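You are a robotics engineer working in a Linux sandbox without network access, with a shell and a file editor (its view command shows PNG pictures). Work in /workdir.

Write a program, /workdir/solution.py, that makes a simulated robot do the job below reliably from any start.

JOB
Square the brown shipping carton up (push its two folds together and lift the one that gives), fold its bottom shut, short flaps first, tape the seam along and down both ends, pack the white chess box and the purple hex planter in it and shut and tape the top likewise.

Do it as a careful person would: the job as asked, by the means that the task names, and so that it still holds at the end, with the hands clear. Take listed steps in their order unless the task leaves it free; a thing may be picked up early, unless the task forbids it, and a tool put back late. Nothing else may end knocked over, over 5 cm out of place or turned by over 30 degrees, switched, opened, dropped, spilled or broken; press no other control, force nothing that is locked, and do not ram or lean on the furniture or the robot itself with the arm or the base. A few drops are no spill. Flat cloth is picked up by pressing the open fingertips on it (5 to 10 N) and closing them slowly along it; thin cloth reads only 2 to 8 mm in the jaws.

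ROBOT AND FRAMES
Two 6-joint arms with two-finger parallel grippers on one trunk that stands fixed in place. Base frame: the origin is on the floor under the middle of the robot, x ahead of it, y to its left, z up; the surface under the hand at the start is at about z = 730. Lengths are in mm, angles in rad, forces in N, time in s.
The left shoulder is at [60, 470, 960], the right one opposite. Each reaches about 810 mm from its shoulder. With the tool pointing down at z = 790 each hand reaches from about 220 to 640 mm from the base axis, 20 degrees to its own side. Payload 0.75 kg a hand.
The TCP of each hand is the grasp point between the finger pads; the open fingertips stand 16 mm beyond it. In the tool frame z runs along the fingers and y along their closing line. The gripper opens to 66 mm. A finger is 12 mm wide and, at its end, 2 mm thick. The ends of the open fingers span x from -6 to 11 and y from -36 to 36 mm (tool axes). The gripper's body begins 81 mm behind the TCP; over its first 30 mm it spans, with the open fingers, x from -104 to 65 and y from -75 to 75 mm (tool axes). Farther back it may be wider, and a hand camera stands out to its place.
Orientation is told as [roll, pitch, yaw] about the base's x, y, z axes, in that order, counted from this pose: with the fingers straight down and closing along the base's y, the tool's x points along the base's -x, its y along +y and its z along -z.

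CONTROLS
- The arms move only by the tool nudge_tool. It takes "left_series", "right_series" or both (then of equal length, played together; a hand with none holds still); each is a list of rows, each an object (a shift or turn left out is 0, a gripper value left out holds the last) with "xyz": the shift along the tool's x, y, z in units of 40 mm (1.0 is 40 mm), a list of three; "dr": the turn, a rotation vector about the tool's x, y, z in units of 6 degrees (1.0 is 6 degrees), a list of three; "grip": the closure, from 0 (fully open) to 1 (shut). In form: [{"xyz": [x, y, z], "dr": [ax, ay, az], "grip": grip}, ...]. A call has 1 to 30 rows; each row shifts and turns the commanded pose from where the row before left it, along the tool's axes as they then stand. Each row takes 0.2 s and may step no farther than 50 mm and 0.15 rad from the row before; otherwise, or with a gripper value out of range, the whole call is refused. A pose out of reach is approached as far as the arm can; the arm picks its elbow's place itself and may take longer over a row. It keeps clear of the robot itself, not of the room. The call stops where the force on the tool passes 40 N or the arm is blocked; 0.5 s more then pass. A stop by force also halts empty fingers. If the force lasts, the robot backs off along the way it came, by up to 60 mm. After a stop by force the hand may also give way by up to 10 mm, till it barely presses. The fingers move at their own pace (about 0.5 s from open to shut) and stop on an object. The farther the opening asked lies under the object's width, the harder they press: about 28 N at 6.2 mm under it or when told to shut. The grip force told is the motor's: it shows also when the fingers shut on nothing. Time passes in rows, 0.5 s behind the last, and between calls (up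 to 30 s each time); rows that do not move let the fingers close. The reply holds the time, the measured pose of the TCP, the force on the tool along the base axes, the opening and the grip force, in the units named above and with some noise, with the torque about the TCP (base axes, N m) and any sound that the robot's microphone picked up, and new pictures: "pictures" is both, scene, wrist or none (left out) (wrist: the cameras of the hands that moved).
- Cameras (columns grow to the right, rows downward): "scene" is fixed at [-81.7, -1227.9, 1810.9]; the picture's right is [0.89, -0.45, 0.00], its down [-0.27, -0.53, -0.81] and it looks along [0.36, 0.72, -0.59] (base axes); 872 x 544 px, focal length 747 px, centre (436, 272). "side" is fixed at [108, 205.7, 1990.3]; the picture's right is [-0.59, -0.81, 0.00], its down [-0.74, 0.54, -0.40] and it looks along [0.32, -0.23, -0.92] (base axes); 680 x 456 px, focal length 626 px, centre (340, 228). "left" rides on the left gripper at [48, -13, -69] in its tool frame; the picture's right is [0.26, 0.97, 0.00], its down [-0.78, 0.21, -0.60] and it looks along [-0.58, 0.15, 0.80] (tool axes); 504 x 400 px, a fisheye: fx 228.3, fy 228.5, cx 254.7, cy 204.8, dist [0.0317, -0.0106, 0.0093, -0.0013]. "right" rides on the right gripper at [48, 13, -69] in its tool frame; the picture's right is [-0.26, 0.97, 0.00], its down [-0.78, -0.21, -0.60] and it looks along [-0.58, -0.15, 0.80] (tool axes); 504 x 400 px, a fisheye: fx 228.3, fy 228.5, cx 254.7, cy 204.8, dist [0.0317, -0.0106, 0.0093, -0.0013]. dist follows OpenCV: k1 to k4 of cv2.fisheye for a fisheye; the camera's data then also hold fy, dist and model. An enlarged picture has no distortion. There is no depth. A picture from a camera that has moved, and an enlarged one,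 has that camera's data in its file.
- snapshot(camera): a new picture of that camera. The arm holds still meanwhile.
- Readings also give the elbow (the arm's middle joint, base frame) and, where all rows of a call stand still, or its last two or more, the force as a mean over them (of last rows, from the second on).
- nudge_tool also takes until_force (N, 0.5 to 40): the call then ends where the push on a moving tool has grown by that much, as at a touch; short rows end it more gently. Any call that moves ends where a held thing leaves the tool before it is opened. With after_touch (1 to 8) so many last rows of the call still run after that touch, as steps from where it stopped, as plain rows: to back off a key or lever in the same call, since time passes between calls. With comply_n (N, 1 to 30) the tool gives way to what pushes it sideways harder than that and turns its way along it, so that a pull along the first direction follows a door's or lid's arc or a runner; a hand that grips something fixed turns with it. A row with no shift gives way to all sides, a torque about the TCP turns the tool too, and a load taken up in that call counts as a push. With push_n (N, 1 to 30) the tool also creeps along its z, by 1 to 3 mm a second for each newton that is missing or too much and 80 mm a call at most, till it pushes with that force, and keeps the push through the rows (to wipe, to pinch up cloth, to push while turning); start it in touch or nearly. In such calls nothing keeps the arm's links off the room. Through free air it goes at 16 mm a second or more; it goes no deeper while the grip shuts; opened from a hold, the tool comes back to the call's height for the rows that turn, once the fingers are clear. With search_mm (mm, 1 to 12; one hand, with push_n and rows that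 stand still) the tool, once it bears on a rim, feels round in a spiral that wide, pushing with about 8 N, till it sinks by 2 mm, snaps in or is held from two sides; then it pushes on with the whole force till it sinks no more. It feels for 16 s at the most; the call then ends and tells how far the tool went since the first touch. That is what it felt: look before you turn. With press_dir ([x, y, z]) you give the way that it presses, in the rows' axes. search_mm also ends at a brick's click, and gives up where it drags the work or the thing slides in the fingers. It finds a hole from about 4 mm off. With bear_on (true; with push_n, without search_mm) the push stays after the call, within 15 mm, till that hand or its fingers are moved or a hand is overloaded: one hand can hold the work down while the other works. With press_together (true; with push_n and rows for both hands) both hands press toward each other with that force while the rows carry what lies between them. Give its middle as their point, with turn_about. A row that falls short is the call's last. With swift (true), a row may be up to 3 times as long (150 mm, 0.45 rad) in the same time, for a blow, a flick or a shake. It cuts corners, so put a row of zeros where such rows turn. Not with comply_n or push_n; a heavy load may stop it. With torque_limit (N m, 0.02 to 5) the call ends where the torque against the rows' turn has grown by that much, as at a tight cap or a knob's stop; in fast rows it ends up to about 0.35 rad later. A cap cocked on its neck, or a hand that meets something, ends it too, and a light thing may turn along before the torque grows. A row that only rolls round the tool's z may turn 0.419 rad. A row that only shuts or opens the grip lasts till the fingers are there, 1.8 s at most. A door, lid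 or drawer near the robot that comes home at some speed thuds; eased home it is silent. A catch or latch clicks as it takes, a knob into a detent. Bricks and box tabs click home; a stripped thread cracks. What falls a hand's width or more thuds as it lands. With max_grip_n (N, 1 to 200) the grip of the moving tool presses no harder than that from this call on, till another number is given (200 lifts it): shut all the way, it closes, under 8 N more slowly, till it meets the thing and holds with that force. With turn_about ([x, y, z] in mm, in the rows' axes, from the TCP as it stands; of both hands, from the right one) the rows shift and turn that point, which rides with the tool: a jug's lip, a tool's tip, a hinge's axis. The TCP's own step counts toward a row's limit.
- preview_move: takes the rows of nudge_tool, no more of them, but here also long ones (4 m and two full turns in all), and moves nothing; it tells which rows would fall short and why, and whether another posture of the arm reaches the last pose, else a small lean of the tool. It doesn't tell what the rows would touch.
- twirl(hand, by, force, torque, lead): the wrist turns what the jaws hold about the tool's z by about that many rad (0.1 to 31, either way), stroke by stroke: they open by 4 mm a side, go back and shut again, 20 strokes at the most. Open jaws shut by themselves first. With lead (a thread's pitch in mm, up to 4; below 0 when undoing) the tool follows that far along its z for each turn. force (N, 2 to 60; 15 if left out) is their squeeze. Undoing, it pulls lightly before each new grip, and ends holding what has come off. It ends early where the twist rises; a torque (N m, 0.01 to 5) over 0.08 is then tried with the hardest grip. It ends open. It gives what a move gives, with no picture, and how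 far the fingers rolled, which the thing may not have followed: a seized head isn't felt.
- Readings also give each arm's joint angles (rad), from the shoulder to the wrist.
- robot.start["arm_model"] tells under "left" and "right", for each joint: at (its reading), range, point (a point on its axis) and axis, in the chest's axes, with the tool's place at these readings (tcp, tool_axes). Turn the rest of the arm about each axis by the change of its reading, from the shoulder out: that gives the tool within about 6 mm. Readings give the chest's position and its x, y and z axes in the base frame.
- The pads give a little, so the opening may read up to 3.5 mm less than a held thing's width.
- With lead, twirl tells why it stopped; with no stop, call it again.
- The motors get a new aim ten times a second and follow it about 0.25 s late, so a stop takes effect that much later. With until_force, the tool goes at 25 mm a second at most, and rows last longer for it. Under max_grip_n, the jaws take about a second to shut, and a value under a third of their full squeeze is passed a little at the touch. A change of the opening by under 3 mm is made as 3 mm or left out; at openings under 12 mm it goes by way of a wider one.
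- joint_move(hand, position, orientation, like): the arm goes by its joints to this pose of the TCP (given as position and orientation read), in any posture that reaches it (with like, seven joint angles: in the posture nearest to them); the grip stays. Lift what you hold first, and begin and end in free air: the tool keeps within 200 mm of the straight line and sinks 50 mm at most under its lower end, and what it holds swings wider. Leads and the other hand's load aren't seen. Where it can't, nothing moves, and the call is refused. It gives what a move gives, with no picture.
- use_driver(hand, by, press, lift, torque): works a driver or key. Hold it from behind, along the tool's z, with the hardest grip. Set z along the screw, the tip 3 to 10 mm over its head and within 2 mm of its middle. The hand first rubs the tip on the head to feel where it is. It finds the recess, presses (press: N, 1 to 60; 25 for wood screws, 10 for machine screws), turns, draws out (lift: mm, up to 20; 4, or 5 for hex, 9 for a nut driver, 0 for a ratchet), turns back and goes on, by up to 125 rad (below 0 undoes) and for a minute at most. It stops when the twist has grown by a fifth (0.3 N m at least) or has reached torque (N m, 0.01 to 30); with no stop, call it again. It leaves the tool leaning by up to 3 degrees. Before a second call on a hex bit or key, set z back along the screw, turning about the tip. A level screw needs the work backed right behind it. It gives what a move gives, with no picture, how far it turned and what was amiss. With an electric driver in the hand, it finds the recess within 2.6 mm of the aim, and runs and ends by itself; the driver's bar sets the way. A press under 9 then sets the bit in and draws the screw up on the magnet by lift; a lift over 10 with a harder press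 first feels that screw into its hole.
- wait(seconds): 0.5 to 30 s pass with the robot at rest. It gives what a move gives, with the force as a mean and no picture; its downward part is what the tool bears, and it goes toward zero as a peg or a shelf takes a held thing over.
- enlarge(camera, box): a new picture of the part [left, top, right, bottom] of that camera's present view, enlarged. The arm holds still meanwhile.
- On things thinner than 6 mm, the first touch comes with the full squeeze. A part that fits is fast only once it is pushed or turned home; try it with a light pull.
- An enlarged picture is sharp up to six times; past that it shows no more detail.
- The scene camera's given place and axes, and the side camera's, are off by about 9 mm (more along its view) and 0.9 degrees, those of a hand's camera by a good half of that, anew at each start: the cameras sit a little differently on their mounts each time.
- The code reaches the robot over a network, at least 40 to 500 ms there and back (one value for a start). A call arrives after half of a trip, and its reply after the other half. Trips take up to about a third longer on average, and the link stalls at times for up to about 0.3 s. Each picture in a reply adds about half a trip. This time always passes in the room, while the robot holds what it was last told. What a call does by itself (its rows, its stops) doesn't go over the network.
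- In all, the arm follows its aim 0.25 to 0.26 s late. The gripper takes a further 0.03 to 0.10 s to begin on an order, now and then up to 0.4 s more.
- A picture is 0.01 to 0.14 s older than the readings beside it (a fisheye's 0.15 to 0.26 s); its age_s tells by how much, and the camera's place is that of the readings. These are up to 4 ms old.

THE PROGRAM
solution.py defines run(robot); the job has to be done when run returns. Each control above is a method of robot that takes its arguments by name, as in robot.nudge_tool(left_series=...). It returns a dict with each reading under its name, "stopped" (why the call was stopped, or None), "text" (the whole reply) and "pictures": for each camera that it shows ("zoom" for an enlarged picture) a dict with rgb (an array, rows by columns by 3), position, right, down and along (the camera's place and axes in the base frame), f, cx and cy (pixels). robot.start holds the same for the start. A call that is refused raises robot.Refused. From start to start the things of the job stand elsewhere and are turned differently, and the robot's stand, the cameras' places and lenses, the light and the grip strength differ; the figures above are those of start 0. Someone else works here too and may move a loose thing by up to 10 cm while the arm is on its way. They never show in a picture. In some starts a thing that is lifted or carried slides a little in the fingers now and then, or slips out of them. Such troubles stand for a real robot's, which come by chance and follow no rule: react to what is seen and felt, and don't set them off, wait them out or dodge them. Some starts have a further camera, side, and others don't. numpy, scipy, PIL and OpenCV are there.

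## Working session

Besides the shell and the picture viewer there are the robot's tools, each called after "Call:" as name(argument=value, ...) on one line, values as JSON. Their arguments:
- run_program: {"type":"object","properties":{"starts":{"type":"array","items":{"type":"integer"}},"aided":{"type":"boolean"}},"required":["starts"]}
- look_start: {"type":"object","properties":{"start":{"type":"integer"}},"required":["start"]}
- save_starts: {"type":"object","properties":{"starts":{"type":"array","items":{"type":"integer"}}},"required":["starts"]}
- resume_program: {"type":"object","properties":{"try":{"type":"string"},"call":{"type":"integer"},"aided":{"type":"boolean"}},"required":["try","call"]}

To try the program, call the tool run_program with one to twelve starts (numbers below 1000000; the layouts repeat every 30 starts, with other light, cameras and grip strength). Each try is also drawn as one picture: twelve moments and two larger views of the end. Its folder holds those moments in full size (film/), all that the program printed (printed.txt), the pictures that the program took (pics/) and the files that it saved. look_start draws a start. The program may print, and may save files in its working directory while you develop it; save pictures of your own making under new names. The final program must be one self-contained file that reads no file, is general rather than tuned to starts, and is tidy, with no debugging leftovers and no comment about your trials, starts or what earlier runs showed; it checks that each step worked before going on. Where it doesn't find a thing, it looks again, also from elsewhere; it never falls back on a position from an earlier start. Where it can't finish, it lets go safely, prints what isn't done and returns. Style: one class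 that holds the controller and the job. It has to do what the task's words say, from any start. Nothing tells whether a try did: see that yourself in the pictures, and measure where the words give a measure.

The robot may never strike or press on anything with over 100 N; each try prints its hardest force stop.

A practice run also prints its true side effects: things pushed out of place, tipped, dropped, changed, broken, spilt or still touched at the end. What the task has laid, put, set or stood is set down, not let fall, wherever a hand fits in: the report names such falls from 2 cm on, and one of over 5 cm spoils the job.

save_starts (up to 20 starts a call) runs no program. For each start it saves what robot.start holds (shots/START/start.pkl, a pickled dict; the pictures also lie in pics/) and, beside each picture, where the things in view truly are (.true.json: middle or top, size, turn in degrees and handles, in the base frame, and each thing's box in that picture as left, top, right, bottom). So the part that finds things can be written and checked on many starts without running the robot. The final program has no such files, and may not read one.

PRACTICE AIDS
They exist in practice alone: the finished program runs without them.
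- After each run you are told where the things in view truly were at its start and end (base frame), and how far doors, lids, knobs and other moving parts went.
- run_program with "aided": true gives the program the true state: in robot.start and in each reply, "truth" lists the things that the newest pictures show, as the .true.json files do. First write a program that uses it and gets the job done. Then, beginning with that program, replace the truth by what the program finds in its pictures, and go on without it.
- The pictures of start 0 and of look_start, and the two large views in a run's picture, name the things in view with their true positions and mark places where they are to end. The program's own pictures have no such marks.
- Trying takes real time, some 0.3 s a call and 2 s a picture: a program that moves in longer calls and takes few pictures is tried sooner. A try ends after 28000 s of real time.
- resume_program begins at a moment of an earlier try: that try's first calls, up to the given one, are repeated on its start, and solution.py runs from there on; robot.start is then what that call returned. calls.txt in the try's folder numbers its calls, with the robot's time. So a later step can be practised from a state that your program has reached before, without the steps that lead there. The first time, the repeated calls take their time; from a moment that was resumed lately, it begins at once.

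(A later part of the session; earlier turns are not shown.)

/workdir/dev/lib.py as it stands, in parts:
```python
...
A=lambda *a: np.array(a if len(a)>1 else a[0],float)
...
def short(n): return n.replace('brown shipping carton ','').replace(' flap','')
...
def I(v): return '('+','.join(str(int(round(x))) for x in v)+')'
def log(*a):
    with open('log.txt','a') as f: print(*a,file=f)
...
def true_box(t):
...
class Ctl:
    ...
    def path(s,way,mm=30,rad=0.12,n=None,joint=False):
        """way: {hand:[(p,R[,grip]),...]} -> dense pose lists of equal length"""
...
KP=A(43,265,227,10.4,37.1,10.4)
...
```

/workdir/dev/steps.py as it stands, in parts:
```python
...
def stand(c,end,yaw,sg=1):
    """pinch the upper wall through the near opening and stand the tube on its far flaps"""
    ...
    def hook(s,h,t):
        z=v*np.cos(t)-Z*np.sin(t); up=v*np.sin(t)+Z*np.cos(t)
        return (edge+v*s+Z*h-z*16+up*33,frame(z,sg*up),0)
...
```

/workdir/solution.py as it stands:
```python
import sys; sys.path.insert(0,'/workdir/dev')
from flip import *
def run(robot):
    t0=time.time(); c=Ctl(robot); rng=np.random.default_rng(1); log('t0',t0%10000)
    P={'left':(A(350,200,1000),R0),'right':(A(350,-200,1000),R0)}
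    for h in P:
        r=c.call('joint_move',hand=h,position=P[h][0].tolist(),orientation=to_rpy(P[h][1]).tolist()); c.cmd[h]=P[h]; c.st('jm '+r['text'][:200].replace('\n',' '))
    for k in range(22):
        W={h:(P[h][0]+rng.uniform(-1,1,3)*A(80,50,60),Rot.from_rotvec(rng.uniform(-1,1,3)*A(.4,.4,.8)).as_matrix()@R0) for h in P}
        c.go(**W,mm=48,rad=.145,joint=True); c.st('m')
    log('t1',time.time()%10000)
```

```bash
mkdir -p /workdir/src; cd /workdir
cat > src/00_head.py <<'E'
"""Squares a flat carton, shuts and tapes its bottom, packs it, and shuts and tapes its top.

Lengths are in mm, forces in N; angles are in degrees unless they belong to a joint.
"""
from collections import namedtuple
from itertools import product
from types import SimpleNamespace

import cv2
import numpy as np
from scipy.optimize import least_squares
from scipy.spatial.transform import Rotation

X, Y, Z = np.eye(3)
LEVEL = np.array([1.0, 1.0, 0.0])
DOWN = np.diag([-1.0, 1.0, -1.0])
HANDS = ("left", "right")

# A pose of the TCP, with the closure of the grip and the force with which the hand is to push there.
Way = namedtuple("Way", "p R grip push", defaults=(None, None))


def vec(*values):
    return np.array(values if len(values) > 1 else values[0], float)


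def norm(v):
    return float(np.linalg.norm(v))


def unit(v):
    return vec(v) / norm(v)


def sin(degrees):
    return np.sin(np.radians(degrees))


def cos(degrees):
    return np.cos(np.radians(degrees))


def wrap(degrees, period=360.0):
    return (degrees + period / 2) % period - period / 2


def heading(v):
    return float(np.degrees(np.arctan2(v[1], v[0])))


def toward(degrees):
    return vec(cos(degrees), sin(degrees), 0)


def spin(rotation_vector):
    return cv2.Rodrigues(vec(rotation_vector))[0]


def turn(axis, degrees):
    return spin(unit(axis) * np.radians(degrees))


def twist(R):
    return Rotation.from_matrix(R).as_rotvec()


def frame(z, y):
    """The rotation whose z axis is z and whose y axis is as near to y as can be."""
    z = unit(z)
    y = unit(y - z * (y @ z))
    return np.column_stack([np.cross(y, z), y, z])


class CartonPacker:
    """The controller of the two arms, the vision, and the job."""

E
cat > src/10_arm.py <<'E'
    # ------------------------------------------------------------------ the arms

    SHOULDER = {"left": vec(60, 470, 960), "right": vec(60, -470, 960)}
    UPPER_ARM, FOREARM, HAND, ELBOW_OFFSET = 305.94, 300.0, 200.0, 0.1974
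    JOINT_LOW = vec(-3.054, -1.815, 0.035, -3.054, -1.832, -3.054)
    JOINT_HIGH = vec(3.054, 1.2217, 3.106, 3.054, 2.199, 3.054)
    STIFFNESS = vec(43, 265, 227, 10.4, 37.1, 10.4)  # N m per rad
    FRICTION = vec(4.5, 10, 9.5, 3.5, 3, 6) / 1000  # rad by which a joint trails its aim
    UNBORNE = vec(0, 11, 6, 2, 3, 0)  # weight at the hand that each joint's motor doesn't make up for
    FINGERTIP = vec(2.5, 0, 16)

    def __init__(self, robot):
        self.robot = robot
        self.reading = dict(robot.start)
        self.pictures = dict(robot.start["pictures"])
        self.sounds = []
        self.aim = {h: self.pose(h) for h in HANDS}
        self.goal = {h: Way(*self.pose(h)) for h in HANDS}
        self.lead = {h: np.zeros(6) for h in HANDS}
        self.trim = {h: np.zeros(3) for h in HANDS}
        self.point = {h: self.FINGERTIP for h in HANDS}
        self.load = {h: None for h in HANDS}
        self.adrift = set(HANDS)

    def links(self, hand, q):
        """The point and axis of each joint, and the pose of the TCP, at these joint angles."""
        side = 1 if hand == "right" else -1
        p, R, joints = self.SHOULDER[hand], np.eye(3), []
        chain = ((side * Z, 0, 0), (Y, self.ELBOW_OFFSET, self.UPPER_ARM), (Y, -self.ELBOW_OFFSET, self.FOREARM),
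                 (side * Z, 0, 0), (Y, 0, 0), (side * Z, 0, self.HAND))
        for angle, (axis, offset, length) in zip(q, chain):
            joints.append((p, R @ axis))
            R = R @ spin(axis * (angle + offset))
            p = p + R[:, 2] * length
        return joints, p, R

    def forward(self, hand, q):
        return self.links(hand, q)[1:]

    def joints(self, hand, p, R):
        """The joint angles for a pose of the TCP, or None where the arm is too short."""
        side = 1 if hand == "right" else -1
        w = p - R[:, 2] * self.HAND - self.SHOULDER[hand]
        bend = (w @ w - self.UPPER_ARM ** 2 - self.FOREARM ** 2) / (2 * self.UPPER_ARM * self.FOREARM)
        if abs(bend) > 0.985:
            return None
        elbow = np.arccos(bend)
        waist = np.arctan2(w[1], w[0])
        pitch = (np.arctan2(np.hypot(w[0], w[1]), w[2])
                 - np.arctan2(self.FOREARM * np.sin(elbow), self.UPPER_ARM + self.FOREARM * bend))
        M = (spin(Z * waist) @ spin(Y * (pitch + elbow))).T @ R
        return vec(side * waist, pitch - self.ELBOW_OFFSET, elbow + self.ELBOW_OFFSET,
                   side * np.arctan2(M[1, 2], M[0, 2]), np.arccos(np.clip(M[2, 2], -1, 1)),
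                   side * np.arctan2(M[2, 1], -M[2, 0]))

    def margin(self, hand, ways):
        """How far, in rad, the joints stay from their limits and from a wrist flip along these poses."""
        Q = [self.joints(hand, w[0], w[1]) for w in ways]
        if any(q is None for q in Q):
            return -9.0
        Q = vec(Q)
        if len(Q) > 1 and np.abs(np.diff(Q, axis=0)).max() > 2.5:
            return -1.0
        return min((Q - self.JOINT_LOW).min(), (self.JOINT_HIGH - Q).min(), Q[:, 4].min() - 0.15)

    def pose(self, hand):
        R = Rotation.from_euler("xyz", self.reading[hand + "_orientation"]).as_matrix() @ DOWN
        return vec(self.reading[hand + "_position"]), R

    def width(self, hand):
        return self.reading[hand + "_width"]

    def call(self, name, **arguments):
        reply = getattr(self.robot, name)(**arguments)
        self.reading.update(reply)
        self.pictures.update(reply.get("pictures") or {})
        self.sounds += [line for line in reply.get("text", "").split("\n") if line.startswith("heard")]
        return reply

    def yielding(self, hand, q, way):
        """The joint offsets that make up for the arm's sag and its load, and bring about the wanted push."""
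        joints, p, R = self.links(hand, q)

        def torques(point, force):
            return vec([np.cross(axis, p + R @ point - at) @ force for at, axis in joints]) / 1000

        torque = torques(-100 * Z, Z) * self.UNBORNE
        if self.load[hand] is not None:
            torque += torques(self.load[hand][0], Z * self.load[hand][1])
        if way.push is not None:
            torque += torques(self.point[hand], way.push)
        return torque / self.STIFFNESS

    def between(self, hand, a, b, share, by_joints):
        """The pose that lies this share of the way from a to b."""
        if by_joints:
            qa, qb = self.joints(hand, a.p, a.R), self.joints(hand, b.p, b.R)
            if qa is None or qb is None:
                raise RuntimeError(f"the {hand} hand can't reach {b.p.round()}")
            p, R = self.forward(hand, qa + (qb - qa) * share)
        else:
            p, R = a.p + (b.p - a.p) * share, a.R @ spin(twist(a.R.T @ b.R) * share)
        pushes = [np.zeros(3) if w.push is None else w.push for w in (a, b)]
        return Way(p, R, b.grip, pushes[0] + (pushes[1] - pushes[0]) * share)

    def sample(self, routes, step, by_joints):
        """Cuts the hands' routes into equally many poses that lie at most step apart."""
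        poses = {h: [] for h in routes}
        last = {h: self.goal[h] for h in routes}
        for i in range(max(map(len, routes.values()))):
            ends = {h: Way(*route[min(i, len(route) - 1)]) for h, route in routes.items()}
            count = 1
            for h, end in ends.items():
                probe = [self.between(h, last[h], end, k / 6, by_joints) for k in range(7)]
                for a, b in zip(probe, probe[1:]):
                    count = max(count, 6 * norm(b.p - a.p) / step, 6 * norm(twist(a.R.T @ b.R)) / 0.135,
                                6 * norm(b.push - a.push) / 4)
            count = int(np.ceil(count - 1e-6))
            for h, end in ends.items():
                poses[h] += [self.between(h, last[h], end, (k + 1) / count, by_joints) for k in range(count)]
            last = ends
        return poses

    def aims(self, hand, poses):
        """What has to be commanded for the soft, sticking joints to pass through these poses."""
        before = self.joints(hand, self.goal[hand].p, self.goal[hand].R)
        lead, aims = self.lead[hand], []
        for way in poses:
            q = self.joints(hand, way.p, way.R)
            trimmed = self.joints(hand, way.p + self.trim[hand], way.R)
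            if q is None or trimmed is None or np.abs(q - before).max() > 1.2:
                raise RuntimeError(f"the {hand} hand can't reach {way.p.round()}")
            lead = np.clip(lead + 4 * (q - before), -self.FRICTION, self.FRICTION)
            aimed = trimmed + lead + self.yielding(hand, q, way)
            limited = np.clip(aimed, self.JOINT_LOW + 0.01, self.JOINT_HIGH - 0.01)
            if np.abs(limited - aimed).max() > 0.08:
                raise RuntimeError(f"the {hand} hand can't reach {way.p.round()}")
            aims.append(Way(*self.forward(hand, limited), way.grip))
            before = q
        return aims, lead

    def move(self, left=None, right=None, step=42.0, by_joints=False, look=False, **options):
        """Moves one hand or both through the given poses; tells whether they got to the end."""
        routes = {h: r if isinstance(r, list) else [r] for h, r in zip(HANDS, (left, right)) if r is not None}
        poses = self.sample(routes, step, by_joints)
        planned = {h: self.aims(h, poses[h]) for h in routes}
        rows, reached = {h: [] for h in routes}, []
        last = {h: Way(*self.aim[h]) for h in routes}
        for ends in zip(*(planned[h][0] for h in routes)):
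            ends = dict(zip(routes, ends))
            count = int(1 + max(max(norm(e.p - last[h].p) / 49, norm(twist(last[h].R.T @ e.R)) / 0.148)
                                for h, e in ends.items()))
            for k in range(count):
                for h, end in ends.items():
                    a, b = last[h], self.between(h, last[h], end, 1 / (count - k), False)
                    row = {"xyz": (a.R.T @ (b.p - a.p) / 40).tolist(),
                           "dr": (np.degrees(twist(a.R.T @ b.R)) / 6).tolist()}
                    rows[h].append(row if b.grip is None else {**row, "grip": float(b.grip)})
                    last[h] = b
                reached.append(dict(last))
        for first in range(0, len(reached), 30):
            series = {h + "_series": rows[h][first:first + 30] for h in routes}
            final = first + 30 >= len(reached)
            reply = self.call("nudge_tool", pictures="wrist" if look and final else "none", **series, **options)
            if reply["stopped"] or "out of reach" in reply["text"] or "fell short" in reply["text"]:
                for h in routes:
                    self.aim[h], self.goal[h] = self.pose(h), Way(*self.pose(h))
                    self.lead[h], self.trim[h] = np.zeros(6), np.zeros(3)
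                    self.adrift.add(h)
                return False
            for h in routes:
                self.aim[h] = reached[first:first + 30][-1][h][:2]
        for h in routes:
            self.goal[h], self.lead[h] = poses[h][-1], planned[h][1]
        return True

    def anchor(self):
        """Commands a pose in absolute terms for each hand whose aim is no longer known exactly."""
        for hand in sorted(self.adrift):
            p, R = self.aim[hand]
            try:
                self.call("joint_move", hand=hand, position=p.tolist(),
                          orientation=Rotation.from_matrix(R @ DOWN).as_euler("xyz").tolist())
                self.adrift.discard(hand)
            except self.robot.Refused:
                continue

    def lag(self, hand):
        """How far the hand's working point still is from where it was sent."""
        p, R = self.pose(hand)
        goal = self.goal[hand]
        return goal.p + goal.R @ self.point[hand] - p - R @ self.point[hand]

    def shifted(self, hand, by=(0, 0, 0), grip=None):
        return Way(self.goal[hand].p + vec(by), self.goal[hand].R, grip)

    def grip(self, hand, closure, **options):
        return self.move(**{hand: self.goal[hand]._replace(grip=closure)}, **options)

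E
cat > src/99_tail.py <<'E'

def run(robot):
    CartonPacker(robot).run()
E
cat > dev/hook.py <<'E'

# ---- development only
import sys, os, json, pickle, time, copy, glob, traceback
sys.path.insert(0,'/workdir/dev')
import lib as L
from lib import I, log, A
np.set_printoptions(precision=2, suppress=True, linewidth=200)
class Dev(CartonPacker):
    SKIP=('robot','reading','pictures','truth','fresh','n','states','t0')
    def __init__(s,robot):
        s.truth={}; s.fresh={}; s.n=0; s.states=[]; s.t0=time.time(); s.take(robot.start)
        CartonPacker.__init__(s,robot)
    def restore(s,run,tag):
        for t,d in pickle.load(open(glob.glob(f'/workdir/runs/{run}*/marks.pkl')[0],'rb')):
            if t==tag: s.__dict__.update(d); log('restored',tag)
    def mark(s,tag):
        s.states.append((tag,copy.deepcopy({k:v for k,v in s.__dict__.items() if k not in s.SKIP})))
        pickle.dump(s.states,open('marks.pkl','wb')); log(f"[{s.n} t={s.reading['clock']:.1f}] ==== {tag} (real {time.time()-s.t0:.0f})")
    def take(s,r):
        if r.get('truth'):
            s.fresh={L.short(t['name']):t for t in r['truth']}; s.truth.update(s.fresh)
    def call(s,name,**k):
        s.n+=1; r=CartonPacker.call(s,name,**k); s.take(r)
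        for l in r.get('text','').split('\n'):
            if l.startswith('heard') or 'out of reach' in l or 'fell short' in l: log('   ',l[:150],f"t={r['clock']:.1f}")
        if r.get('stopped'): log(f"    STOP t={r['clock']:.1f}",r['stopped'][:150])
        if r.get('pictures'):
            with open('shots.txt','a') as f: print(json.dumps({'n':s.n,'clock':r['clock'],'cams':list(r['pictures']),'pose':{h:[r[h+'_position'],r[h+'_orientation'],r[h+'_width']] for h in HANDS},'aim':{h:[s.aim[h][0].tolist(),s.aim[h][1].tolist()] for h in HANDS},'truth':r.get('truth')},default=lambda a:np.asarray(a).tolist()),file=f)
        return r
    def box(s): return L.true_box(s.fresh)[:4]
    def theta(s): return L.true_box(s.fresh)[4]
    angles=L.Ctl.angles
    def st(s,tag='',hands=HANDS):
        out=f"[{s.n} t={s.reading['clock']:.1f}] {tag}"
        for h in hands: out+=f" |{h[0]} p{I(s.pose(h)[0])} lag{I(s.lag(h))} w{s.width(h):.0f}"
        log(out)
    def bs(s,tag,hands=HANDS):
        c,u,v,w=s.box(); s.st(f"{tag} {s.angles()} c{I(c)} u{I(u*100)} v{I(v*100)}",hands)
def run(robot):
    s=Dev(robot)
    try: test(s)
    except Exception: log(traceback.format_exc()[-900:])
    log(f"[{s.n} t={s.reading['clock']:.1f}] end (real {time.time()-s.t0:.0f})")
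E
cat > tools/build <<'E'
#!/bin/bash
# build [test.py]: the final program, or with the development hook and a test
cd /workdir
if [ -n "$1" ]; then cat $(ls src/*.py | grep -v 99_) dev/hook.py "$1" > solution.py; else cat src/*.py > solution.py; fi
python3 -c "import ast;ast.parse(open('solution.py').read())" && wc -l solution.py
E
chmod +x tools/build; mkdir -p tests
cat > tests/flip.py <<'E'
def clamp(mid,az,rho,tau,half,F=0):
    e=toward(az); f=np.cross(e,Z); x=-f*cos(rho)+Z*sin(rho); out={}
    for h,s in (('left',-1),('right',1)):
        z=s*e; t=tau*sin(rho); R=frame(z*cos(t)-x*sin(t),np.cross(z,x))
        out[h]=Way(mid-z*half-R@A(2.5+8.5*np.clip(t/9,-1,1),0,16),R,0,z*F)
    return out
def flip_way(cen,az,end):
    up=cen+Z*20; e2=A(end[0],end[1],up[2])
    W=[(cen+Z*10,az,-90,65),(up,az,-90,65)]+[(up+(e2-up)*f,az+(90-az)*f,-90,65-5*f) for f in np.arange(1,9)/8]+[(e2,90,-90,t) for t in (53,46,40,35,30)]
    for rho in np.arange(-82.5,91,7.5):
        a=90+rho; low=max(120*cos(a),-59*cos(a))+74*abs(sin(a))
        W.append((A(end[0],end[1],730+max(low+25,145)),90,rho,30+(rho+90)/36))
    return W
def work(c):
    cc,u,v,w=c.box(); e=unit(u*LEVEL); e*=np.sign(e@A(-.77,.64,0)); return cc+Z*50.5,e,np.cross(e,Z)
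def flip(c,end=A(400,0,0),F=14):
    o,e,n=work(c); cen=o-Z*50; az=heading(e)
    H=clamp(cen+Z*110,az,-90,65,109+50); c.move(**{h:c.shifted(h,Z*(1000-c.goal[h].p[2])) for h in H}); c.st('up'); c.move(**H,by_joints=True); c.st('over')
    c.move(**clamp(cen,az,-90,65,109+15),look=True); c.bs('at')
    c.move(**clamp(cen,az,-90,65,109),step=5); c.bs('touch')
    c.move(**clamp(cen,az,-90,65,109,F),step=8); c.bs('squeezed')
    W=flip_way(cen,az,end)
    for a,b in ((0,2),(2,10),(10,15),(15,23),(23,31),(31,39)):
        P=[clamp(*w,109,F) for w in W[a:b]]; ok=c.move(**{h:[p[h] for p in P] for h in H},step=25)
        c.bs(f'{I(W[b-1][0])}{I(W[b-1][1:])} ')
        if not ok: return
    m=A(end[0],end[1],730+8+50.5)
    c.move(**clamp(m+Z*15,90,90,35,109,F),step=20); c.move(**clamp(m-Z*4,90,90,35,109,F),step=6); c.bs('down')
    c.move(**clamp(m-Z*2,90,90,35,109),step=10);c.move(**clamp(m-Z*2,90,90,35,109+25),step=10); c.bs('open')
    c.move(**clamp(m+Z*150,90,90,35,109+70)); c.call('snapshot',camera='side'); c.bs('clear')
def test(c):
    c.anchor(); c.call('snapshot',camera='side'); flip(c); c.mark('flipped')
E
tools/build tests/flip.py
```

```text
350 solution.py
```

Call:
resume_program(try="055_start2", call=270, aided=true)

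```text
start 2: the program ran to its end; ended at 490 s after 3 calls; force stops 0; side effects: none; picture: runs/058_start2/film.png
truly, at the start (base frame, mm): brown shipping carton middle [385.0, -88.0, 732.0], turned -100.0 degrees; white chess box middle [536.0, 98.0, 749.0], turned -46.0 degrees; brown shipping carton inside top [341.0, -80.0, 803.0], turned -100.0 degrees; purple hex planter middle [477.0, 228.0, 751.0], turned -63.0 degrees; brown shipping carton back wall middle [361.0, -225.0, 741.0], turned to 178.0 degrees (shut 90.0, open 0.0); brown shipping carton back bottom flap middle [276.0, -211.0, 741.0], turned to 0.0 degrees (shut 90.0, open 0.0); brown shipping carton back top flap middle [447.0, -240.0, 741.0], turned to 0.0 degrees (shut 90.0, open 0.0); brown shipping carton right bottom flap middle [274.0, -246.0, 734.0], turned to -0.0 degrees (shut 90.0, open 0.0); brown shipping carton left wall middle [391.0, -53.0, 738.0], turned to 2.0 degrees (shut 90.0, open 0.0); brown shipping carton front bottom flap middle [300.0, -73.0, 732.0], turned to 0.0 degrees (shut 90.0, open 0.0); brown shipping carton front top flap middle [470.0, -102.0, 732.0], turned to 0.0 degrees (shut 90.0, open 0.0); brown shipping carton left bottom flap middle [310.0, -39.0, 738.0], turned to 0.0 degrees (shut 90.0, open 0.0); brown shipping carton left top flap middle [472.0, -67.0, 738.0], turned to 0.0 degrees (shut 90.0, open 0.0); carton leaflet middle [779.0, -173.0, 863.0], turned -94.0 degrees
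truly, at the end (base frame, mm): brown shipping carton middle [412.0, -42.0, 851.0], turned 139.0 degrees; white chess box middle [541.0, 104.0, 749.0], turned -41.0 degrees; brown shipping carton inside top [365.0, -96.0, 896.0], turned 139.0 degrees; purple hex planter middle [477.0, 228.0, 751.0], turned -63.0 degrees; brown shipping carton right wall middle [283.0, -25.0, 851.0], turned to 88.7 degrees (shut 90.0, open 0.0); brown shipping carton left wall middle [444.0, -166.0, 851.0], turned to 88.7 degrees (shut 90.0, open 0.0); brown shipping carton left bottom flap middle [418.0, -142.0, 895.0], turned to 95.4 degrees (shut 90.0, open 0.0); brown shipping carton right bottom flap middle [310.0, -49.0, 896.0], turned to 93.2 degrees (shut 90.0, open 0.0); brown shipping carton right top flap middle [284.0, -24.0, 769.0], turned to 0.0 degrees (shut 90.0, open 0.0); brown shipping carton left top flap middle [443.0, -166.0, 769.0], turned to 1.1 degrees (shut 90.0, open 0.0); brown shipping carton front bottom flap middle [389.0, -69.0, 902.0], turned to 90.6 degrees (shut 90.0, open 0.0); brown shipping carton back bottom flap middle [339.0, -121.0, 902.0], turned to 90.4 degrees (shut 90.0, open 0.0); brown shipping carton back wall middle [315.0, -148.0, 851.0], turned to 91.3 degrees (shut 90.0, open 0.0); brown shipping carton front top flap middle [412.0, -43.0, 765.0], turned to 1.1 degrees (shut 90.0, open 0.0); brown shipping carton back top flap middle [316.0, -147.0, 765.0], turned to 1.7 degrees (shut 90.0, open 0.0); carton leaflet middle [779.0, -173.0, 863.0], turned -94.0 degrees
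truly, parts that move: brown shipping carton back wall turns from 90 (shut) to 0 (open) degrees: 178 at the start, 91.3 to 178 on the way, 91.3 at the end; brown shipping carton back bottom flap turns from 90 (shut) to 0 (open) degrees: 0 at the start, 0 to 90.4 on the way, 90.4 at the end; brown shipping carton back top flap turns from 90 (shut) to 0 (open) degrees: 0 at the start, 0 to 1.7 on the way, 1.7 at the end; brown shipping carton right bottom flap turns from 90 (shut) to 0 (open) degrees: -0 at the start, -0 to 93.2 on the way, 93.2 at the end; brown shipping carton left wall turns from 90 (shut) to 0 (open) degrees: 2 at the start, 2 to 88.7 on the way, 88.7 at the end; brown shipping carton front bottom flap turns from 90 (shut) to 0 (open) degrees: 0 at the start, 0 to 90.6 on the way, 90.6 at the end; brown shipping carton front top flap turns from 90 (shut) to 0 (open) degrees: 0 at the start, 0 to 1.1 on the way, 1.1 at the end; brown shipping carton left bottom flap turns from 90 (shut) to 0 (open) degrees: 0 at the start, 0 to 95.4 on the way, 95.4 at the end
```

```bash
cd /workdir; tools/lg | cut -c1-220
```

```text
/workdir/runs/058_start2
Traceback (most recent call last):
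  File "solution.py", line 316, in run
    try: test(s)
         ~~~~^^^
  File "solution.py", line 350, in test
    c.anchor(); c.call('snapshot',camera='side'); flip(c); c.mark('flipped')
                ~~~~~~^^^^^^^^^^^^^^^^^^^^^^^^^^
  File "solution.py", line 303, in call
    with open('shots.txt','a') as f: print(json.dumps({'n':s.n,'clock':r['clock'],'cams':list(r['pictures']),'pose':{h:[r[h+'_position'],r[h+'_orientation'],r[h+'_width']] for h in HANDS},'aim':{h:[s.aim[h][0].tolist(),s
                                                                       ~^^^^^^^^^
KeyError: 'clock'

[272 489.5] end (real 2)
```

```bash
cd /workdir; sed -i "s/'clock':r\['clock'\],'cams'/'clock':s.reading['clock'],'cams'/; s/\[r\[h+'_position'\],r\[h+'_orientation'\],r\[h+'_width'\]\]/[s.reading[h+k] for k in ('_position','_orientation','_width')]/; s/t={r\['clock'\]:.1f}/t={s.reading['clock']:.1f}/g" dev/hook.py; tools/build tests/flip.py
```

```text
350 solution.py
```

Call:
resume_program(try="055_start2", call=270, aided=true)

```text
start 2: the program ran to its end; ended at 500 s after 9 calls; force stops 0; side effects: order carton right is still touched; order carton left is still touched; picture: runs/059_start2/film.png
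truly, at the start (base frame, mm): brown shipping carton middle [385.0, -88.0, 732.0], turned -100.0 degrees; white chess box middle [536.0, 98.0, 749.0], turned -46.0 degrees; brown shipping carton inside top [341.0, -80.0, 803.0], turned -100.0 degrees; purple hex planter middle [477.0, 228.0, 751.0], turned -63.0 degrees; brown shipping carton back wall middle [361.0, -225.0, 741.0], turned to 178.0 degrees (shut 90.0, open 0.0); brown shipping carton back bottom flap middle [276.0, -211.0, 741.0], turned to 0.0 degrees (shut 90.0, open 0.0); brown shipping carton back top flap middle [447.0, -240.0, 741.0], turned to 0.0 degrees (shut 90.0, open 0.0); brown shipping carton right bottom flap middle [274.0, -246.0, 734.0], turned to -0.0 degrees (shut 90.0, open 0.0); brown shipping carton left wall middle [391.0, -53.0, 738.0], turned to 2.0 degrees (shut 90.0, open 0.0); brown shipping carton front bottom flap middle [300.0, -73.0, 732.0], turned to 0.0 degrees (shut 90.0, open 0.0); brown shipping carton front top flap middle [470.0, -102.0, 732.0], turned to 0.0 degrees (shut 90.0, open 0.0); brown shipping carton left bottom flap middle [310.0, -39.0, 738.0], turned to 0.0 degrees (shut 90.0, open 0.0); brown shipping carton left top flap middle [472.0, -67.0, 738.0], turned to 0.0 degrees (shut 90.0, open 0.0); carton leaflet middle [779.0, -173.0, 863.0], turned -94.0 degrees
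truly, at the end (base frame, mm): brown shipping carton middle [418.0, -43.0, 851.0], turned 137.0 degrees; white chess box middle [541.0, 104.0, 749.0], turned -41.0 degrees; brown shipping carton inside top [369.0, -95.0, 896.0], turned 137.0 degrees; purple hex planter middle [477.0, 228.0, 751.0], turned -63.0 degrees; brown shipping carton right wall middle [289.0, -21.0, 851.0], turned to 88.7 degrees (shut 90.0, open 0.0); brown shipping carton right bottom flap middle [315.0, -46.0, 896.0], turned to 93.0 degrees (shut 90.0, open 0.0); brown shipping carton left bottom flap middle [420.0, -142.0, 895.0], turned to 95.4 degrees (shut 90.0, open 0.0); brown shipping carton left wall middle [445.0, -167.0, 851.0], turned to 88.7 degrees (shut 90.0, open 0.0); brown shipping carton right top flap middle [290.0, -21.0, 769.0], turned to 0.0 degrees (shut 90.0, open 0.0); brown shipping carton front bottom flap middle [393.0, -69.0, 902.0], turned to 90.6 degrees (shut 90.0, open 0.0); brown shipping carton back bottom flap middle [342.0, -119.0, 902.0], turned to 90.4 degrees (shut 90.0, open 0.0); brown shipping carton back wall middle [317.0, -145.0, 851.0], turned to 91.3 degrees (shut 90.0, open 0.0); brown shipping carton left top flap middle [445.0, -167.0, 769.0], turned to 1.1 degrees (shut 90.0, open 0.0); brown shipping carton front top flap middle [417.0, -43.0, 765.0], turned to 1.1 degrees (shut 90.0, open 0.0); brown shipping carton back top flap middle [318.0, -145.0, 765.0], turned to 0.8 degrees (shut 90.0, open 0.0); carton leaflet middle [779.0, -173.0, 863.0], turned -94.0 degrees
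truly, parts that move: brown shipping carton back wall turns from 90 (shut) to 0 (open) degrees: 178 at the start, 91.3 to 178 on the way, 91.3 at the end; brown shipping carton back bottom flap turns from 90 (shut) to 0 (open) degrees: 0 at the start, 0 to 90.4 on the way, 90.4 at the end; brown shipping carton back top flap turns from 90 (shut) to 0 (open) degrees: 0 at the start, 0 to 1.7 on the way, 0.8 at the end; brown shipping carton right bottom flap turns from 90 (shut) to 0 (open) degrees: -0 at the start, -0 to 93.2 on the way, 93 at the end; brown shipping carton left wall turns from 90 (shut) to 0 (open) degrees: 2 at the start, 2 to 88.7 on the way, 88.7 at the end; brown shipping carton front bottom flap turns from 90 (shut) to 0 (open) degrees: 0 at the start, 0 to 90.6 on the way, 90.6 at the end; brown shipping carton front top flap turns from 90 (shut) to 0 (open) degrees: 0 at the start, 0 to 1.1 on the way, 1.1 at the end; brown shipping carton left bottom flap turns from 90 (shut) to 0 (open) degrees: 0 at the start, 0 to 95.4 on the way, 95.4 at the end
```

```bash
cd /workdir; tools/lg | cut -c1-220
```

```text
/workdir/runs/059_start2
[274 491.5] up |l p(223,40,1000) lag(0,0,0) w66 |r p(503,-218,998) lag(1,1,3) w66
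[275 493.3] over |l p(235,19,975) lag(0,-1,-1) w66 |r p(492,-209,975) lag(0,1,-1) w66
[276 494.7] at w89 B[95 93 91 90] T[1 0 1 2] c(364,-95,851) u(-75,66,0) v(0,0,-100) |l p(262,-4,866) lag(0,-1,-2) w66 |r p(465,-186,863) lag(1,1,1) w66
[277 496.4] touch w89 B[95 93 91 90] T[1 0 1 2] c(364,-95,851) u(-75,66,0) v(0,0,-100) |l p(273,-14,864) lag(0,-1,0) w66 |r p(453,-176,860) lag(2,0,3) w66
    STOP t=498.2 stopped in row 4 (right hand): the arm was blocked (hand on something outside); the commanded pose is now the measured one
[278 498.2] squeezed w89 B[95 93 91 90] T[1 0 1 1] c(365,-97,851) u(-72,69,0) v(0,0,-100) |l p(278,-14,860) lag(0,0,0) w66 |r p(459,-172,874) lag(0,0,0) w66
    STOP t=500.0 stopped in row 5 (right hand): the arm was blocked (hand on something outside); the commanded pose is now the measured one
[279 500.0] (364,-95,872)(139,-90,65)  w89 B[95 93 91 90] T[1 0 1 1] c(367,-94,852) u(-73,68,0) v(0,0,-100) |l p(278,-13,872) lag(0,0,0) w66 |r p(464,-165,904) lag(0,0,0) w66
Traceback (most recent call last):
  File "solution.py", line 316, in run
    try: test(s)
         ~~~~^^^
  File "solution.py", line 350, in test
    c.anchor(); c.call('snapshot',camera='side'); flip(c); c.mark('flipped')
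                                                           ~~~~~~^^^^^^^^^^^
  File "solution.py", line 293, in mark
    pickle.dump(s.states,open('marks.pkl','wb')); log(f"[{s.n} t={s.reading['clock']:.1f}] ==== {tag} (real {time.time()-s.t0:.0f})")
    ~~~~~~~~~~~^^^^^^^^^^^^^^^^^^^^^^^^^^^^^^^^^
_pickle.PicklingError: Can't pickle <class '<run_path>.Way'>: import of module '<run_path>' failed

[279 500.0] end (real 10)
```

```bash
cd /workdir
python3 - <<'E'
s=open('dev/hook.py').read()
s=s.replace("if t==tag: s.__dict__.update(d); log('restored',tag)","if t==tag: s.__dict__.update(d); s.goal={h:Way(*w) for h,w in s.goal.items()}; log('restored',tag)")
s=s.replace("copy.deepcopy({k:v for k,v in s.__dict__.items() if k not in s.SKIP})","copy.deepcopy({**{k:v for k,v in s.__dict__.items() if k not in s.SKIP},'goal':{h:tuple(w) for h,w in s.goal.items()}})")
s=s.replace("log(traceback.format_exc()[-900:])","log(''.join(l for l in traceback.format_exc().splitlines(1) if '~~' not in l and '^^' not in l)[-600:])")
open('dev/hook.py','w').write(s)
s=open('tests/flip.py').read()
s=s.replace("109,F),step=8); c.bs('squeezed')","109,6),step=8); c.bs('squeezed')").replace("clamp(*w,109,F) for w in W[a:b]","clamp(*w,109,F-(F-6)*(w[1]-90)/49) for w in W[a:b]").replace("F=14","F=12").replace("end=A(400,0,0)","end=A(380,0,0)")
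open('tests/flip.py','w').write(s)
E
tools/build tests/flip.py
```

```text
350 solution.py
```

Call:
resume_program(try="055_start2", call=270, aided=true)

```text
start 2: the program ran to its end; ended at 522 s after 20 calls; force stops 0; side effects: none; picture: runs/060_start2/film.png
truly, at the start (base frame, mm): brown shipping carton middle [385.0, -88.0, 732.0], turned -100.0 degrees; white chess box middle [536.0, 98.0, 749.0], turned -46.0 degrees; brown shipping carton inside top [341.0, -80.0, 803.0], turned -100.0 degrees; purple hex planter middle [477.0, 228.0, 751.0], turned -63.0 degrees; brown shipping carton back wall middle [361.0, -225.0, 741.0], turned to 178.0 degrees (shut 90.0, open 0.0); brown shipping carton back bottom flap middle [276.0, -211.0, 741.0], turned to 0.0 degrees (shut 90.0, open 0.0); brown shipping carton back top flap middle [447.0, -240.0, 741.0], turned to 0.0 degrees (shut 90.0, open 0.0); brown shipping carton right bottom flap middle [274.0, -246.0, 734.0], turned to -0.0 degrees (shut 90.0, open 0.0); brown shipping carton left wall middle [391.0, -53.0, 738.0], turned to 2.0 degrees (shut 90.0, open 0.0); brown shipping carton front bottom flap middle [300.0, -73.0, 732.0], turned to 0.0 degrees (shut 90.0, open 0.0); brown shipping carton front top flap middle [470.0, -102.0, 732.0], turned to 0.0 degrees (shut 90.0, open 0.0); brown shipping carton left bottom flap middle [310.0, -39.0, 738.0], turned to 0.0 degrees (shut 90.0, open 0.0); brown shipping carton left top flap middle [472.0, -67.0, 738.0], turned to 0.0 degrees (shut 90.0, open 0.0); carton leaflet middle [779.0, -173.0, 863.0], turned -94.0 degrees
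truly, at the end (base frame, mm): brown shipping carton middle [360.0, -24.0, 782.0], turned 137.0 degrees; white chess box middle [541.0, 104.0, 749.0], turned -41.0 degrees; brown shipping carton inside top [409.0, 28.0, 738.0], turned 137.0 degrees; purple hex planter middle [477.0, 228.0, 751.0], turned -63.0 degrees; brown shipping carton right top flap middle [330.0, 102.0, 865.0], turned to 0.0 degrees (shut 90.0, open 0.0); brown shipping carton back top flap middle [456.0, 83.0, 869.0], turned to 0.7 degrees (shut 90.0, open 0.0); brown shipping carton right wall middle [330.0, 102.0, 782.0], turned to 88.8 degrees (shut 90.0, open 0.0); brown shipping carton front top flap middle [361.0, -23.0, 869.0], turned to 1.3 degrees (shut 90.0, open 0.0); brown shipping carton back wall middle [456.0, 83.0, 782.0], turned to 91.2 degrees (shut 90.0, open 0.0); brown shipping carton left top flap middle [486.0, -43.0, 865.0], turned to 1.2 degrees (shut 90.0, open 0.0); brown shipping carton right bottom flap middle [356.0, 79.0, 737.0], turned to 91.8 degrees (shut 90.0, open 0.0); brown shipping carton back bottom flap middle [432.0, 57.0, 732.0], turned to 90.4 degrees (shut 90.0, open 0.0); brown shipping carton left wall middle [486.0, -43.0, 782.0], turned to 88.8 degrees (shut 90.0, open 0.0); brown shipping carton front bottom flap middle [384.0, 2.0, 732.0], turned to 90.5 degrees (shut 90.0, open 0.0); brown shipping carton left bottom flap middle [460.0, -20.0, 738.0], turned to 93.1 degrees (shut 90.0, open 0.0); carton leaflet middle [779.0, -173.0, 863.0], turned -94.0 degrees
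truly, parts that move: brown shipping carton back wall turns from 90 (shut) to 0 (open) degrees: 178 at the start, 91.2 to 178 on the way, 91.2 at the end; brown shipping carton back bottom flap turns from 90 (shut) to 0 (open) degrees: 0 at the start, 0 to 90.4 on the way, 90.4 at the end; brown shipping carton back top flap turns from 90 (shut) to 0 (open) degrees: 0 at the start, 0 to 1.7 on the way, 0.7 at the end; brown shipping carton right bottom flap turns from 90 (shut) to 0 (open) degrees: -0 at the start, -0 to 93.2 on the way, 91.8 at the end; brown shipping carton left wall turns from 90 (shut) to 0 (open) degrees: 2 at the start, 2 to 88.8 on the way, 88.8 at the end; brown shipping carton front bottom flap turns from 90 (shut) to 0 (open) degrees: 0 at the start, 0 to 90.6 on the way, 90.5 at the end; brown shipping carton front top flap turns from 90 (shut) to 0 (open) degrees: 0 at the start, -8.6 to 2.9 on the way, 1.3 at the end; brown shipping carton left bottom flap turns from 90 (shut) to 0 (open) degrees: 0 at the start, 0 to 95.4 on the way, 93.1 at the end
```

```bash
cd /workdir; tools/lg | cut -c1-220
```

```text
/workdir/runs/060_start2
[274 491.5] up |l p(223,39,1000) lag(0,1,0) w66 |r p(502,-218,997) lag(1,1,3) w66
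[275 493.3] over |l p(235,19,975) lag(0,-1,-1) w66 |r p(492,-209,976) lag(0,1,-2) w66
[276 494.7] at w89 B[95 93 91 90] T[1 0 1 2] c(364,-95,851) u(-75,66,0) v(0,0,-100) |l p(262,-5,868) lag(-1,0,-4) w66 |r p(465,-186,863) lag(1,1,0) w66
[277 496.4] touch w89 B[95 93 91 90] T[1 0 1 2] c(364,-95,851) u(-75,66,0) v(0,0,-100) |l p(273,-14,865) lag(0,-1,-1) w66 |r p(453,-176,860) lag(1,1,4) w66
[278 497.6] squeezed w89 B[95 93 91 90] T[1 0 1 1] c(361,-96,854) u(-73,68,-3) v(2,-2,-100) |l p(275,-13,861) lag(-2,-2,3) w66 |r p(453,-171,864) lag(2,-5,0) w66
[279 498.9] (364,-95,872)(139,-90,65)  w89 B[95 93 91 90] T[1 0 1 1] c(359,-95,870) u(-73,68,-7) v(5,-5,-100) |l p(275,-11,874) lag(-2,-4,10) w66 |r p(454,-168,890) lag(1,-8,-6) w66
[280 501.4] (380,0,872)(90,-90,60)  w89 B[95 93 91 90] T[1 0 1 1] c(353,1,869) u(-3,99,-12) v(-10,-12,-99) |l p(371,117,879) lag(10,5,4) w66 |r p(384,-118,890) lag(-4,-5,-8) w65
[281 503.2] (380,0,872)(90,-90,30)  w89 B[95 93 91 90] T[1 0 1 1] c(348,-4,854) u(2,100,-2) v(0,-2,-100) |l p(382,125,878) lag(-2,1,-3) w66 |r p(377,-120,878) lag(3,-6,-4) w65
[282 506.4] (380,0,879)(90,-30,32)  w89 B[95 93 91 90] T[1 0 -9 1] c(355,-4,886) u(9,96,-26) v(-23,-23,-95) |l p(392,120,894) lag(-15,6,-17) w66 |r p(384,-112,904) lag(-6,-14,-27) w66
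[283 510.5] (380,0,875)(90,30,33)  w89 B[94 92 91 90] T[1 0 1 1] c(329,-11,889) u(-8,96,-26) v(-73,-23,-64) |l p(359,112,870) lag(28,16,2) w66 |r p(370,-119,868) lag(16,-9,4) w66
[284 514.1] (380,0,875)(90,90,35)  w89 B[94 92 90 90] T[1 0 3 1] c(380,-1,931) u(-48,88,-5) v(-64,-31,71) |l p(362,106,883) lag(18,23,-9) w66 |r p(372,-109,887) lag(8,-20,-13) w66
[286 517.4] down w89 B[94 92 90 90] T[1 0 2 1] c(377,0,842) u(-50,86,-5) v(-63,-33,70) |l p(358,104,791) lag(22,24,-7) w66 |r p(371,-107,798) lag(9,-22,-14) w66
[288 520.2] open w89 B[93 92 90 90] T[1 0 1 1] c(391,13,807) u(-64,76,0) v(-32,-27,91) |l p(379,153,784) lag(1,0,2) w66 |r p(378,-154,786) lag(2,1,0) w66
[289 521.9] clear w89 B[93 92 90 90] T[1 0 1 1] c(408,30,783) u(-73,68,0) v(0,0,100) |l p(382,198,939) lag(-2,1,0) w66 |r p(379,-199,940) lag(1,1,-1) w66
[289 521.9] ==== flipped (real 34)
[289 521.9] end (real 34)
```

```bash
cd /workdir
cat > tests/common.py <<'E'
def work(c):
    cc,u,v,w=c.box(); e=unit(u*LEVEL); e*=np.sign(e@A(-.77,.64,0)); return cc+Z*50.5,e,np.cross(e,Z)
def tip(p,R,g=None,F=None): return Way(p-R[:,2]*16,R,g,F)
def rise(c,z,hands=HANDS): c.move(**{h:c.shifted(h,Z*max(0,z-c.goal[h].p[2])) for h in hands})
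def clamp(mid,e,half,F=0,tau=65):
    out={}
    for h,s in (('left',-1),('right',1)):
        z=s*e; R=frame(z*cos(tau)-Z*sin(tau),np.cross(z,-Z)); out[h]=Way(mid-z*half-R@A(-6,0,16),R,1,z*F)
    return out
def lay(c,F=7):
    o,e,n=work(c); P=o-Z*22-n*48
    rise(c,1000); c.move(**clamp(P+Z*90,e,109+40),by_joints=True); c.move(**clamp(P,e,109+12),look=True); c.bs('at')
    c.move(**clamp(P,e,109),step=6); c.move(**clamp(P,e,109,F),step=8); c.bs('squeezed')
    for s,z in ((5,20),(10,40),(15,58),(25,45),(55,20),(85,-8),(100,-27)):
        c.move(**clamp(P+n*s+Z*z,e,109,F),step=8); c.bs(f'{s},{z}')
    P=P+n*s+Z*z
    c.move(**clamp(P,e,109)); c.move(**clamp(P,e,109+25),step=12); c.move(**clamp(P+Z*130,e,109+60),look=True); c.bs('clear')
def stand_ways(cc,v,th,end,yaw,sg=1):
    u=np.cross(v,Z); edge=cc+72*Z+70*cos(th)*u-120.5*v
    def hook(s,h,t):
        z=v*cos(t)-Z*sin(t); up=v*sin(t)+Z*cos(t); return Way(edge+v*s+Z*h-z*16+up*33,frame(z,sg*up),0)
    enter=[hook(-18,70,46),hook(-18,-22,40),hook(10,-25,34),hook(45,-26,24),hook(80,-25,14)]
    g=edge-cc+v*72; R=frame(v,sg*Z); ext=[a*120.5*v+b*74*Z for a in (-1,1) for b in (-1,1)]; way=[]; k=20
    for i in range(2,k+1):
        f=i/k; M=turn(Z,yaw*max(0,f*2-1))@turn(-u,90*min(1,f*2)); q=cc+(end-cc)*f
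        q[2]=730+30-min((M@e)[2] for e in ext); way.append(Way(q+M@g,M@R))
    return enter,way
E
cat tests/common.py > tests/t.py; cat >> tests/t.py <<'E'
def test(c):
    c.anchor(); c.call('snapshot',camera='side'); lay(c); c.mark('laid')
E
tools/build tests/t.py; cat > dev/off.py <<'E'
"""offline import of the built solution"""
import runpy,pickle,numpy as np,types
G=runpy.run_path('/workdir/solution.py'); globals().update(G)
class R: start=pickle.load(open('/workdir/shots/2/start.pkl','rb'))
c=CartonPacker(R)
E
python3 - <<'E'
exec(open('/workdir/dev/off.py').read())
for cc in (A(385,-70,804),A(410,-45,804),A(430,-20,804)):
  for sg in (1,-1):
    en,way=stand_ways(cc,toward(48),90,A(370,-60,0),0,sg)
    print(cc,sg,[round(c.margin('right',[w]),2) for w in en],round(c.margin('right',way),2),[I(w.p-200*w.R[:,2]) for w in (en[1],en[-1],way[0])])
E
```

```text
347 solution.py
[385. -70. 804.] 1 [np.float64(0.17), np.float64(0.1), np.float64(0.13), np.float64(0.06), np.float64(0.03)] -9.0 ['(196,-280,1018)', '(223,-250,935)', '(240,-228,1013)']
[385. -70. 804.] -1 [np.float64(0.17), np.float64(0.1), np.float64(0.13), np.float64(0.06), np.float64(0.03)] -9.0 ['(196,-280,1018)', '(223,-250,935)', '(240,-228,1013)']
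[410. -45. 804.] 1 [np.float64(0.17), np.float64(0.07), np.float64(0.11), np.float64(0.04), np.float64(0.01)] -9.0 ['(221,-255,1018)', '(248,-225,935)', '(263,-206,1013)']
[410. -45. 804.] -1 [np.float64(0.17), np.float64(0.07), np.float64(0.11), np.float64(0.04), np.float64(0.01)] -9.0 ['(221,-255,1018)', '(248,-225,935)', '(263,-206,1013)']
[430. -20. 804.] 1 [np.float64(0.18), np.float64(0.03), np.float64(0.13), np.float64(0.05), np.float64(0.01)] -9.0 ['(241,-230,1018)', '(268,-200,935)', '(281,-183,1013)']
[430. -20. 804.] -1 [np.float64(0.18), np.float64(0.03), np.float64(0.13), np.float64(0.05), np.float64(0.01)] -9.0 ['(241,-230,1018)', '(268,-200,935)', '(281,-183,1013)']
```

Call:
resume_program(try="055_start2", call=270, aided=true)

```text
start 2: the program ran to its end; ended at 512 s after 17 calls; force stops 0; side effects: none; picture: runs/061_start2/film.png
truly, at the start (base frame, mm): brown shipping carton middle [385.0, -88.0, 732.0], turned -100.0 degrees; white chess box middle [536.0, 98.0, 749.0], turned -46.0 degrees; brown shipping carton inside top [341.0, -80.0, 803.0], turned -100.0 degrees; purple hex planter middle [477.0, 228.0, 751.0], turned -63.0 degrees; brown shipping carton back wall middle [361.0, -225.0, 741.0], turned to 178.0 degrees (shut 90.0, open 0.0); brown shipping carton back bottom flap middle [276.0, -211.0, 741.0], turned to 0.0 degrees (shut 90.0, open 0.0); brown shipping carton back top flap middle [447.0, -240.0, 741.0], turned to 0.0 degrees (shut 90.0, open 0.0); brown shipping carton right bottom flap middle [274.0, -246.0, 734.0], turned to -0.0 degrees (shut 90.0, open 0.0); brown shipping carton left wall middle [391.0, -53.0, 738.0], turned to 2.0 degrees (shut 90.0, open 0.0); brown shipping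 carton front bottom flap middle [300.0, -73.0, 732.0], turned to 0.0 degrees (shut 90.0, open 0.0); brown shipping carton front top flap middle [470.0, -102.0, 732.0], turned to 0.0 degrees (shut 90.0, open 0.0); brown shipping carton left bottom flap middle [310.0, -39.0, 738.0], turned to 0.0 degrees (shut 90.0, open 0.0); brown shipping carton left top flap middle [472.0, -67.0, 738.0], turned to 0.0 degrees (shut 90.0, open 0.0); carton leaflet middle [779.0, -173.0, 863.0], turned -94.0 degrees
truly, at the end (base frame, mm): brown shipping carton middle [458.0, 13.0, 851.0], turned 139.0 degrees; white chess box middle [541.0, 104.0, 749.0], turned -41.0 degrees; brown shipping carton inside top [411.0, -41.0, 896.0], turned 139.0 degrees; purple hex planter middle [477.0, 228.0, 751.0], turned -63.0 degrees; brown shipping carton right wall middle [329.0, 30.0, 851.0], turned to 88.7 degrees (shut 90.0, open 0.0); brown shipping carton left wall middle [491.0, -110.0, 851.0], turned to 88.7 degrees (shut 90.0, open 0.0); brown shipping carton right bottom flap middle [356.0, 6.0, 897.0], turned to 92.5 degrees (shut 90.0, open 0.0); brown shipping carton left bottom flap middle [465.0, -86.0, 895.0], turned to 94.5 degrees (shut 90.0, open 0.0); brown shipping carton right top flap middle [330.0, 30.0, 769.0], turned to 0.0 degrees (shut 90.0, open 0.0); brown shipping carton left top flap middle [491.0, -110.0, 769.0], turned to 1.1 degrees (shut 90.0, open 0.0); brown shipping carton back bottom flap middle [386.0, -67.0, 902.0], turned to 90.4 degrees (shut 90.0, open 0.0); brown shipping carton back wall middle [362.0, -94.0, 851.0], turned to 91.3 degrees (shut 90.0, open 0.0); brown shipping carton front bottom flap middle [435.0, -14.0, 902.0], turned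 to 90.6 degrees (shut 90.0, open 0.0); brown shipping carton back top flap middle [362.0, -94.0, 765.0], turned to -1.1 degrees (shut 90.0, open 0.0); carton leaflet middle [779.0, -173.0, 863.0], turned -94.0 degrees; blue tape gun middle [629.0, -516.0, 759.0], turned -14.0 degrees
truly, parts that move: brown shipping carton back wall turns from 90 (shut) to 0 (open) degrees: 178 at the start, 91.3 to 178 on the way, 91.3 at the end; brown shipping carton back bottom flap turns from 90 (shut) to 0 (open) degrees: 0 at the start, 0 to 90.4 on the way, 90.4 at the end; brown shipping carton back top flap turns from 90 (shut) to 0 (open) degrees: 0 at the start, -1.1 to 1.7 on the way, -1.1 at the end; brown shipping carton right bottom flap turns from 90 (shut) to 0 (open) degrees: -0 at the start, -0 to 93.2 on the way, 92.5 at the end; brown shipping carton left wall turns from 90 (shut) to 0 (open) degrees: 2 at the start, 2 to 88.7 on the way, 88.7 at the end; brown shipping carton front bottom flap turns from 90 (shut) to 0 (open) degrees: 0 at the start, 0 to 90.6 on the way, 90.6 at the end; brown shipping carton front top flap turns from 90 (shut) to 0 (open) degrees: 0 at the start, 0 to 1.1 on the way, 1.1 at the end; brown shipping carton left bottom flap turns from 90 (shut) to 0 (open) degrees: 0 at the start, 0 to 95.4 on the way, 94.5 at the end
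```

```bash
cd /workdir; tools/lg | cut -c1-220
```

```text
/workdir/runs/061_start2
[276 494.8] at w89 B[95 93 91 90] T[1 0 ? 2] c(364,-95,851) u(-75,66,0) v(0,0,-100) |l p(232,-41,892) lag(0,-2,-1) w0 |r p(431,-220,891) lag(1,1,0) w0
[278 497.5] squeezed w89 B[95 93 91 90] T[1 0 ? 1] c(365,-95,855) u(-76,65,-4) v(3,-3,-100) |l p(244,-49,890) lag(-3,-2,2) w0 |r p(424,-206,894) lag(0,-7,-3) w0
[279 498.9] 5,20 w89 B[95 93 91 90] T[1 0 ? 1] c(368,-93,870) u(-77,64,-9) v(4,-9,-99) |l p(246,-46,902) lag(-2,-2,10) w0 |r p(428,-199,920) lag(-1,-9,-8) w0
[280 500.4] 10,40 w89 B[95 93 91 90] T[1 0 ? 1] c(370,-89,891) u(-77,63,-10) v(4,-10,-99) |l p(248,-42,923) lag(0,-2,9) w0 |r p(430,-195,941) lag(0,-10,-10) w0
[281 501.8] 15,58 w89 B[95 93 91 90] T[1 0 ? 1] c(373,-85,911) u(-76,64,-10) v(5,-10,-99) |l p(251,-38,942) lag(-1,-2,8) w0 |r p(434,-192,960) lag(0,-9,-10) w0
[282 503.4] 25,45 w89 B[95 93 91 90] T[1 0 ? 1] c(381,-77,898) u(-76,64,-10) v(4,-10,-99) |l p(259,-30,929) lag(-2,-2,7) w0 |r p(441,-185,947) lag(-1,-9,-11) w0
[283 505.3] 55,20 w89 B[95 93 91 90] T[1 0 ? 1] c(400,-56,872) u(-76,64,-10) v(4,-10,-99) |l p(278,-9,904) lag(-1,-1,8) w0 |r p(460,-162,924) lag(0,-9,-12) w0
[284 507.3] 85,-8 w89 B[95 93 91 90] T[1 0 ? -0] c(413,-38,859) u(-78,62,-8) v(6,-5,-100) |l p(295,9,886) lag(2,4,-2) w0 |r p(480,-140,896) lag(-1,-9,-13) w0
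[285 508.9] 100,-27 w89 B[95 93 91 90] T[1 0 ? -1] c(412,-38,858) u(-77,63,-7) v(6,-5,-100) |l p(306,22,866) lag(1,3,-2) w0 |r p(490,-129,878) lag(0,-9,-14) w0
le "solution.py", line 316, in run
    try: test(s)
  File "solution.py", line 347, in test
    c.anchor(); c.call('snapshot',camera='side'); lay(c); c.mark('laid')
  File "solution.py", line 335, in lay
    c.move(**clamp(P,e,109)); c.move(**clamp(P,e,109+25),step=12); c.move(**clamp(P+Z*130,e,109+60),look=True); c.bs('clear')
  File "solution.py", line 222, in move
    planned = {h: self.aims(h, poses[h]) for h in routes}
  File "solution.py", line 208, in aims
    raise RuntimeError(f"the {hand} hand can't reach {way.p.round()}")
RuntimeError: the right hand can't reach [ 527. -170.  962.]

[287 511.6] end (real 22)
```

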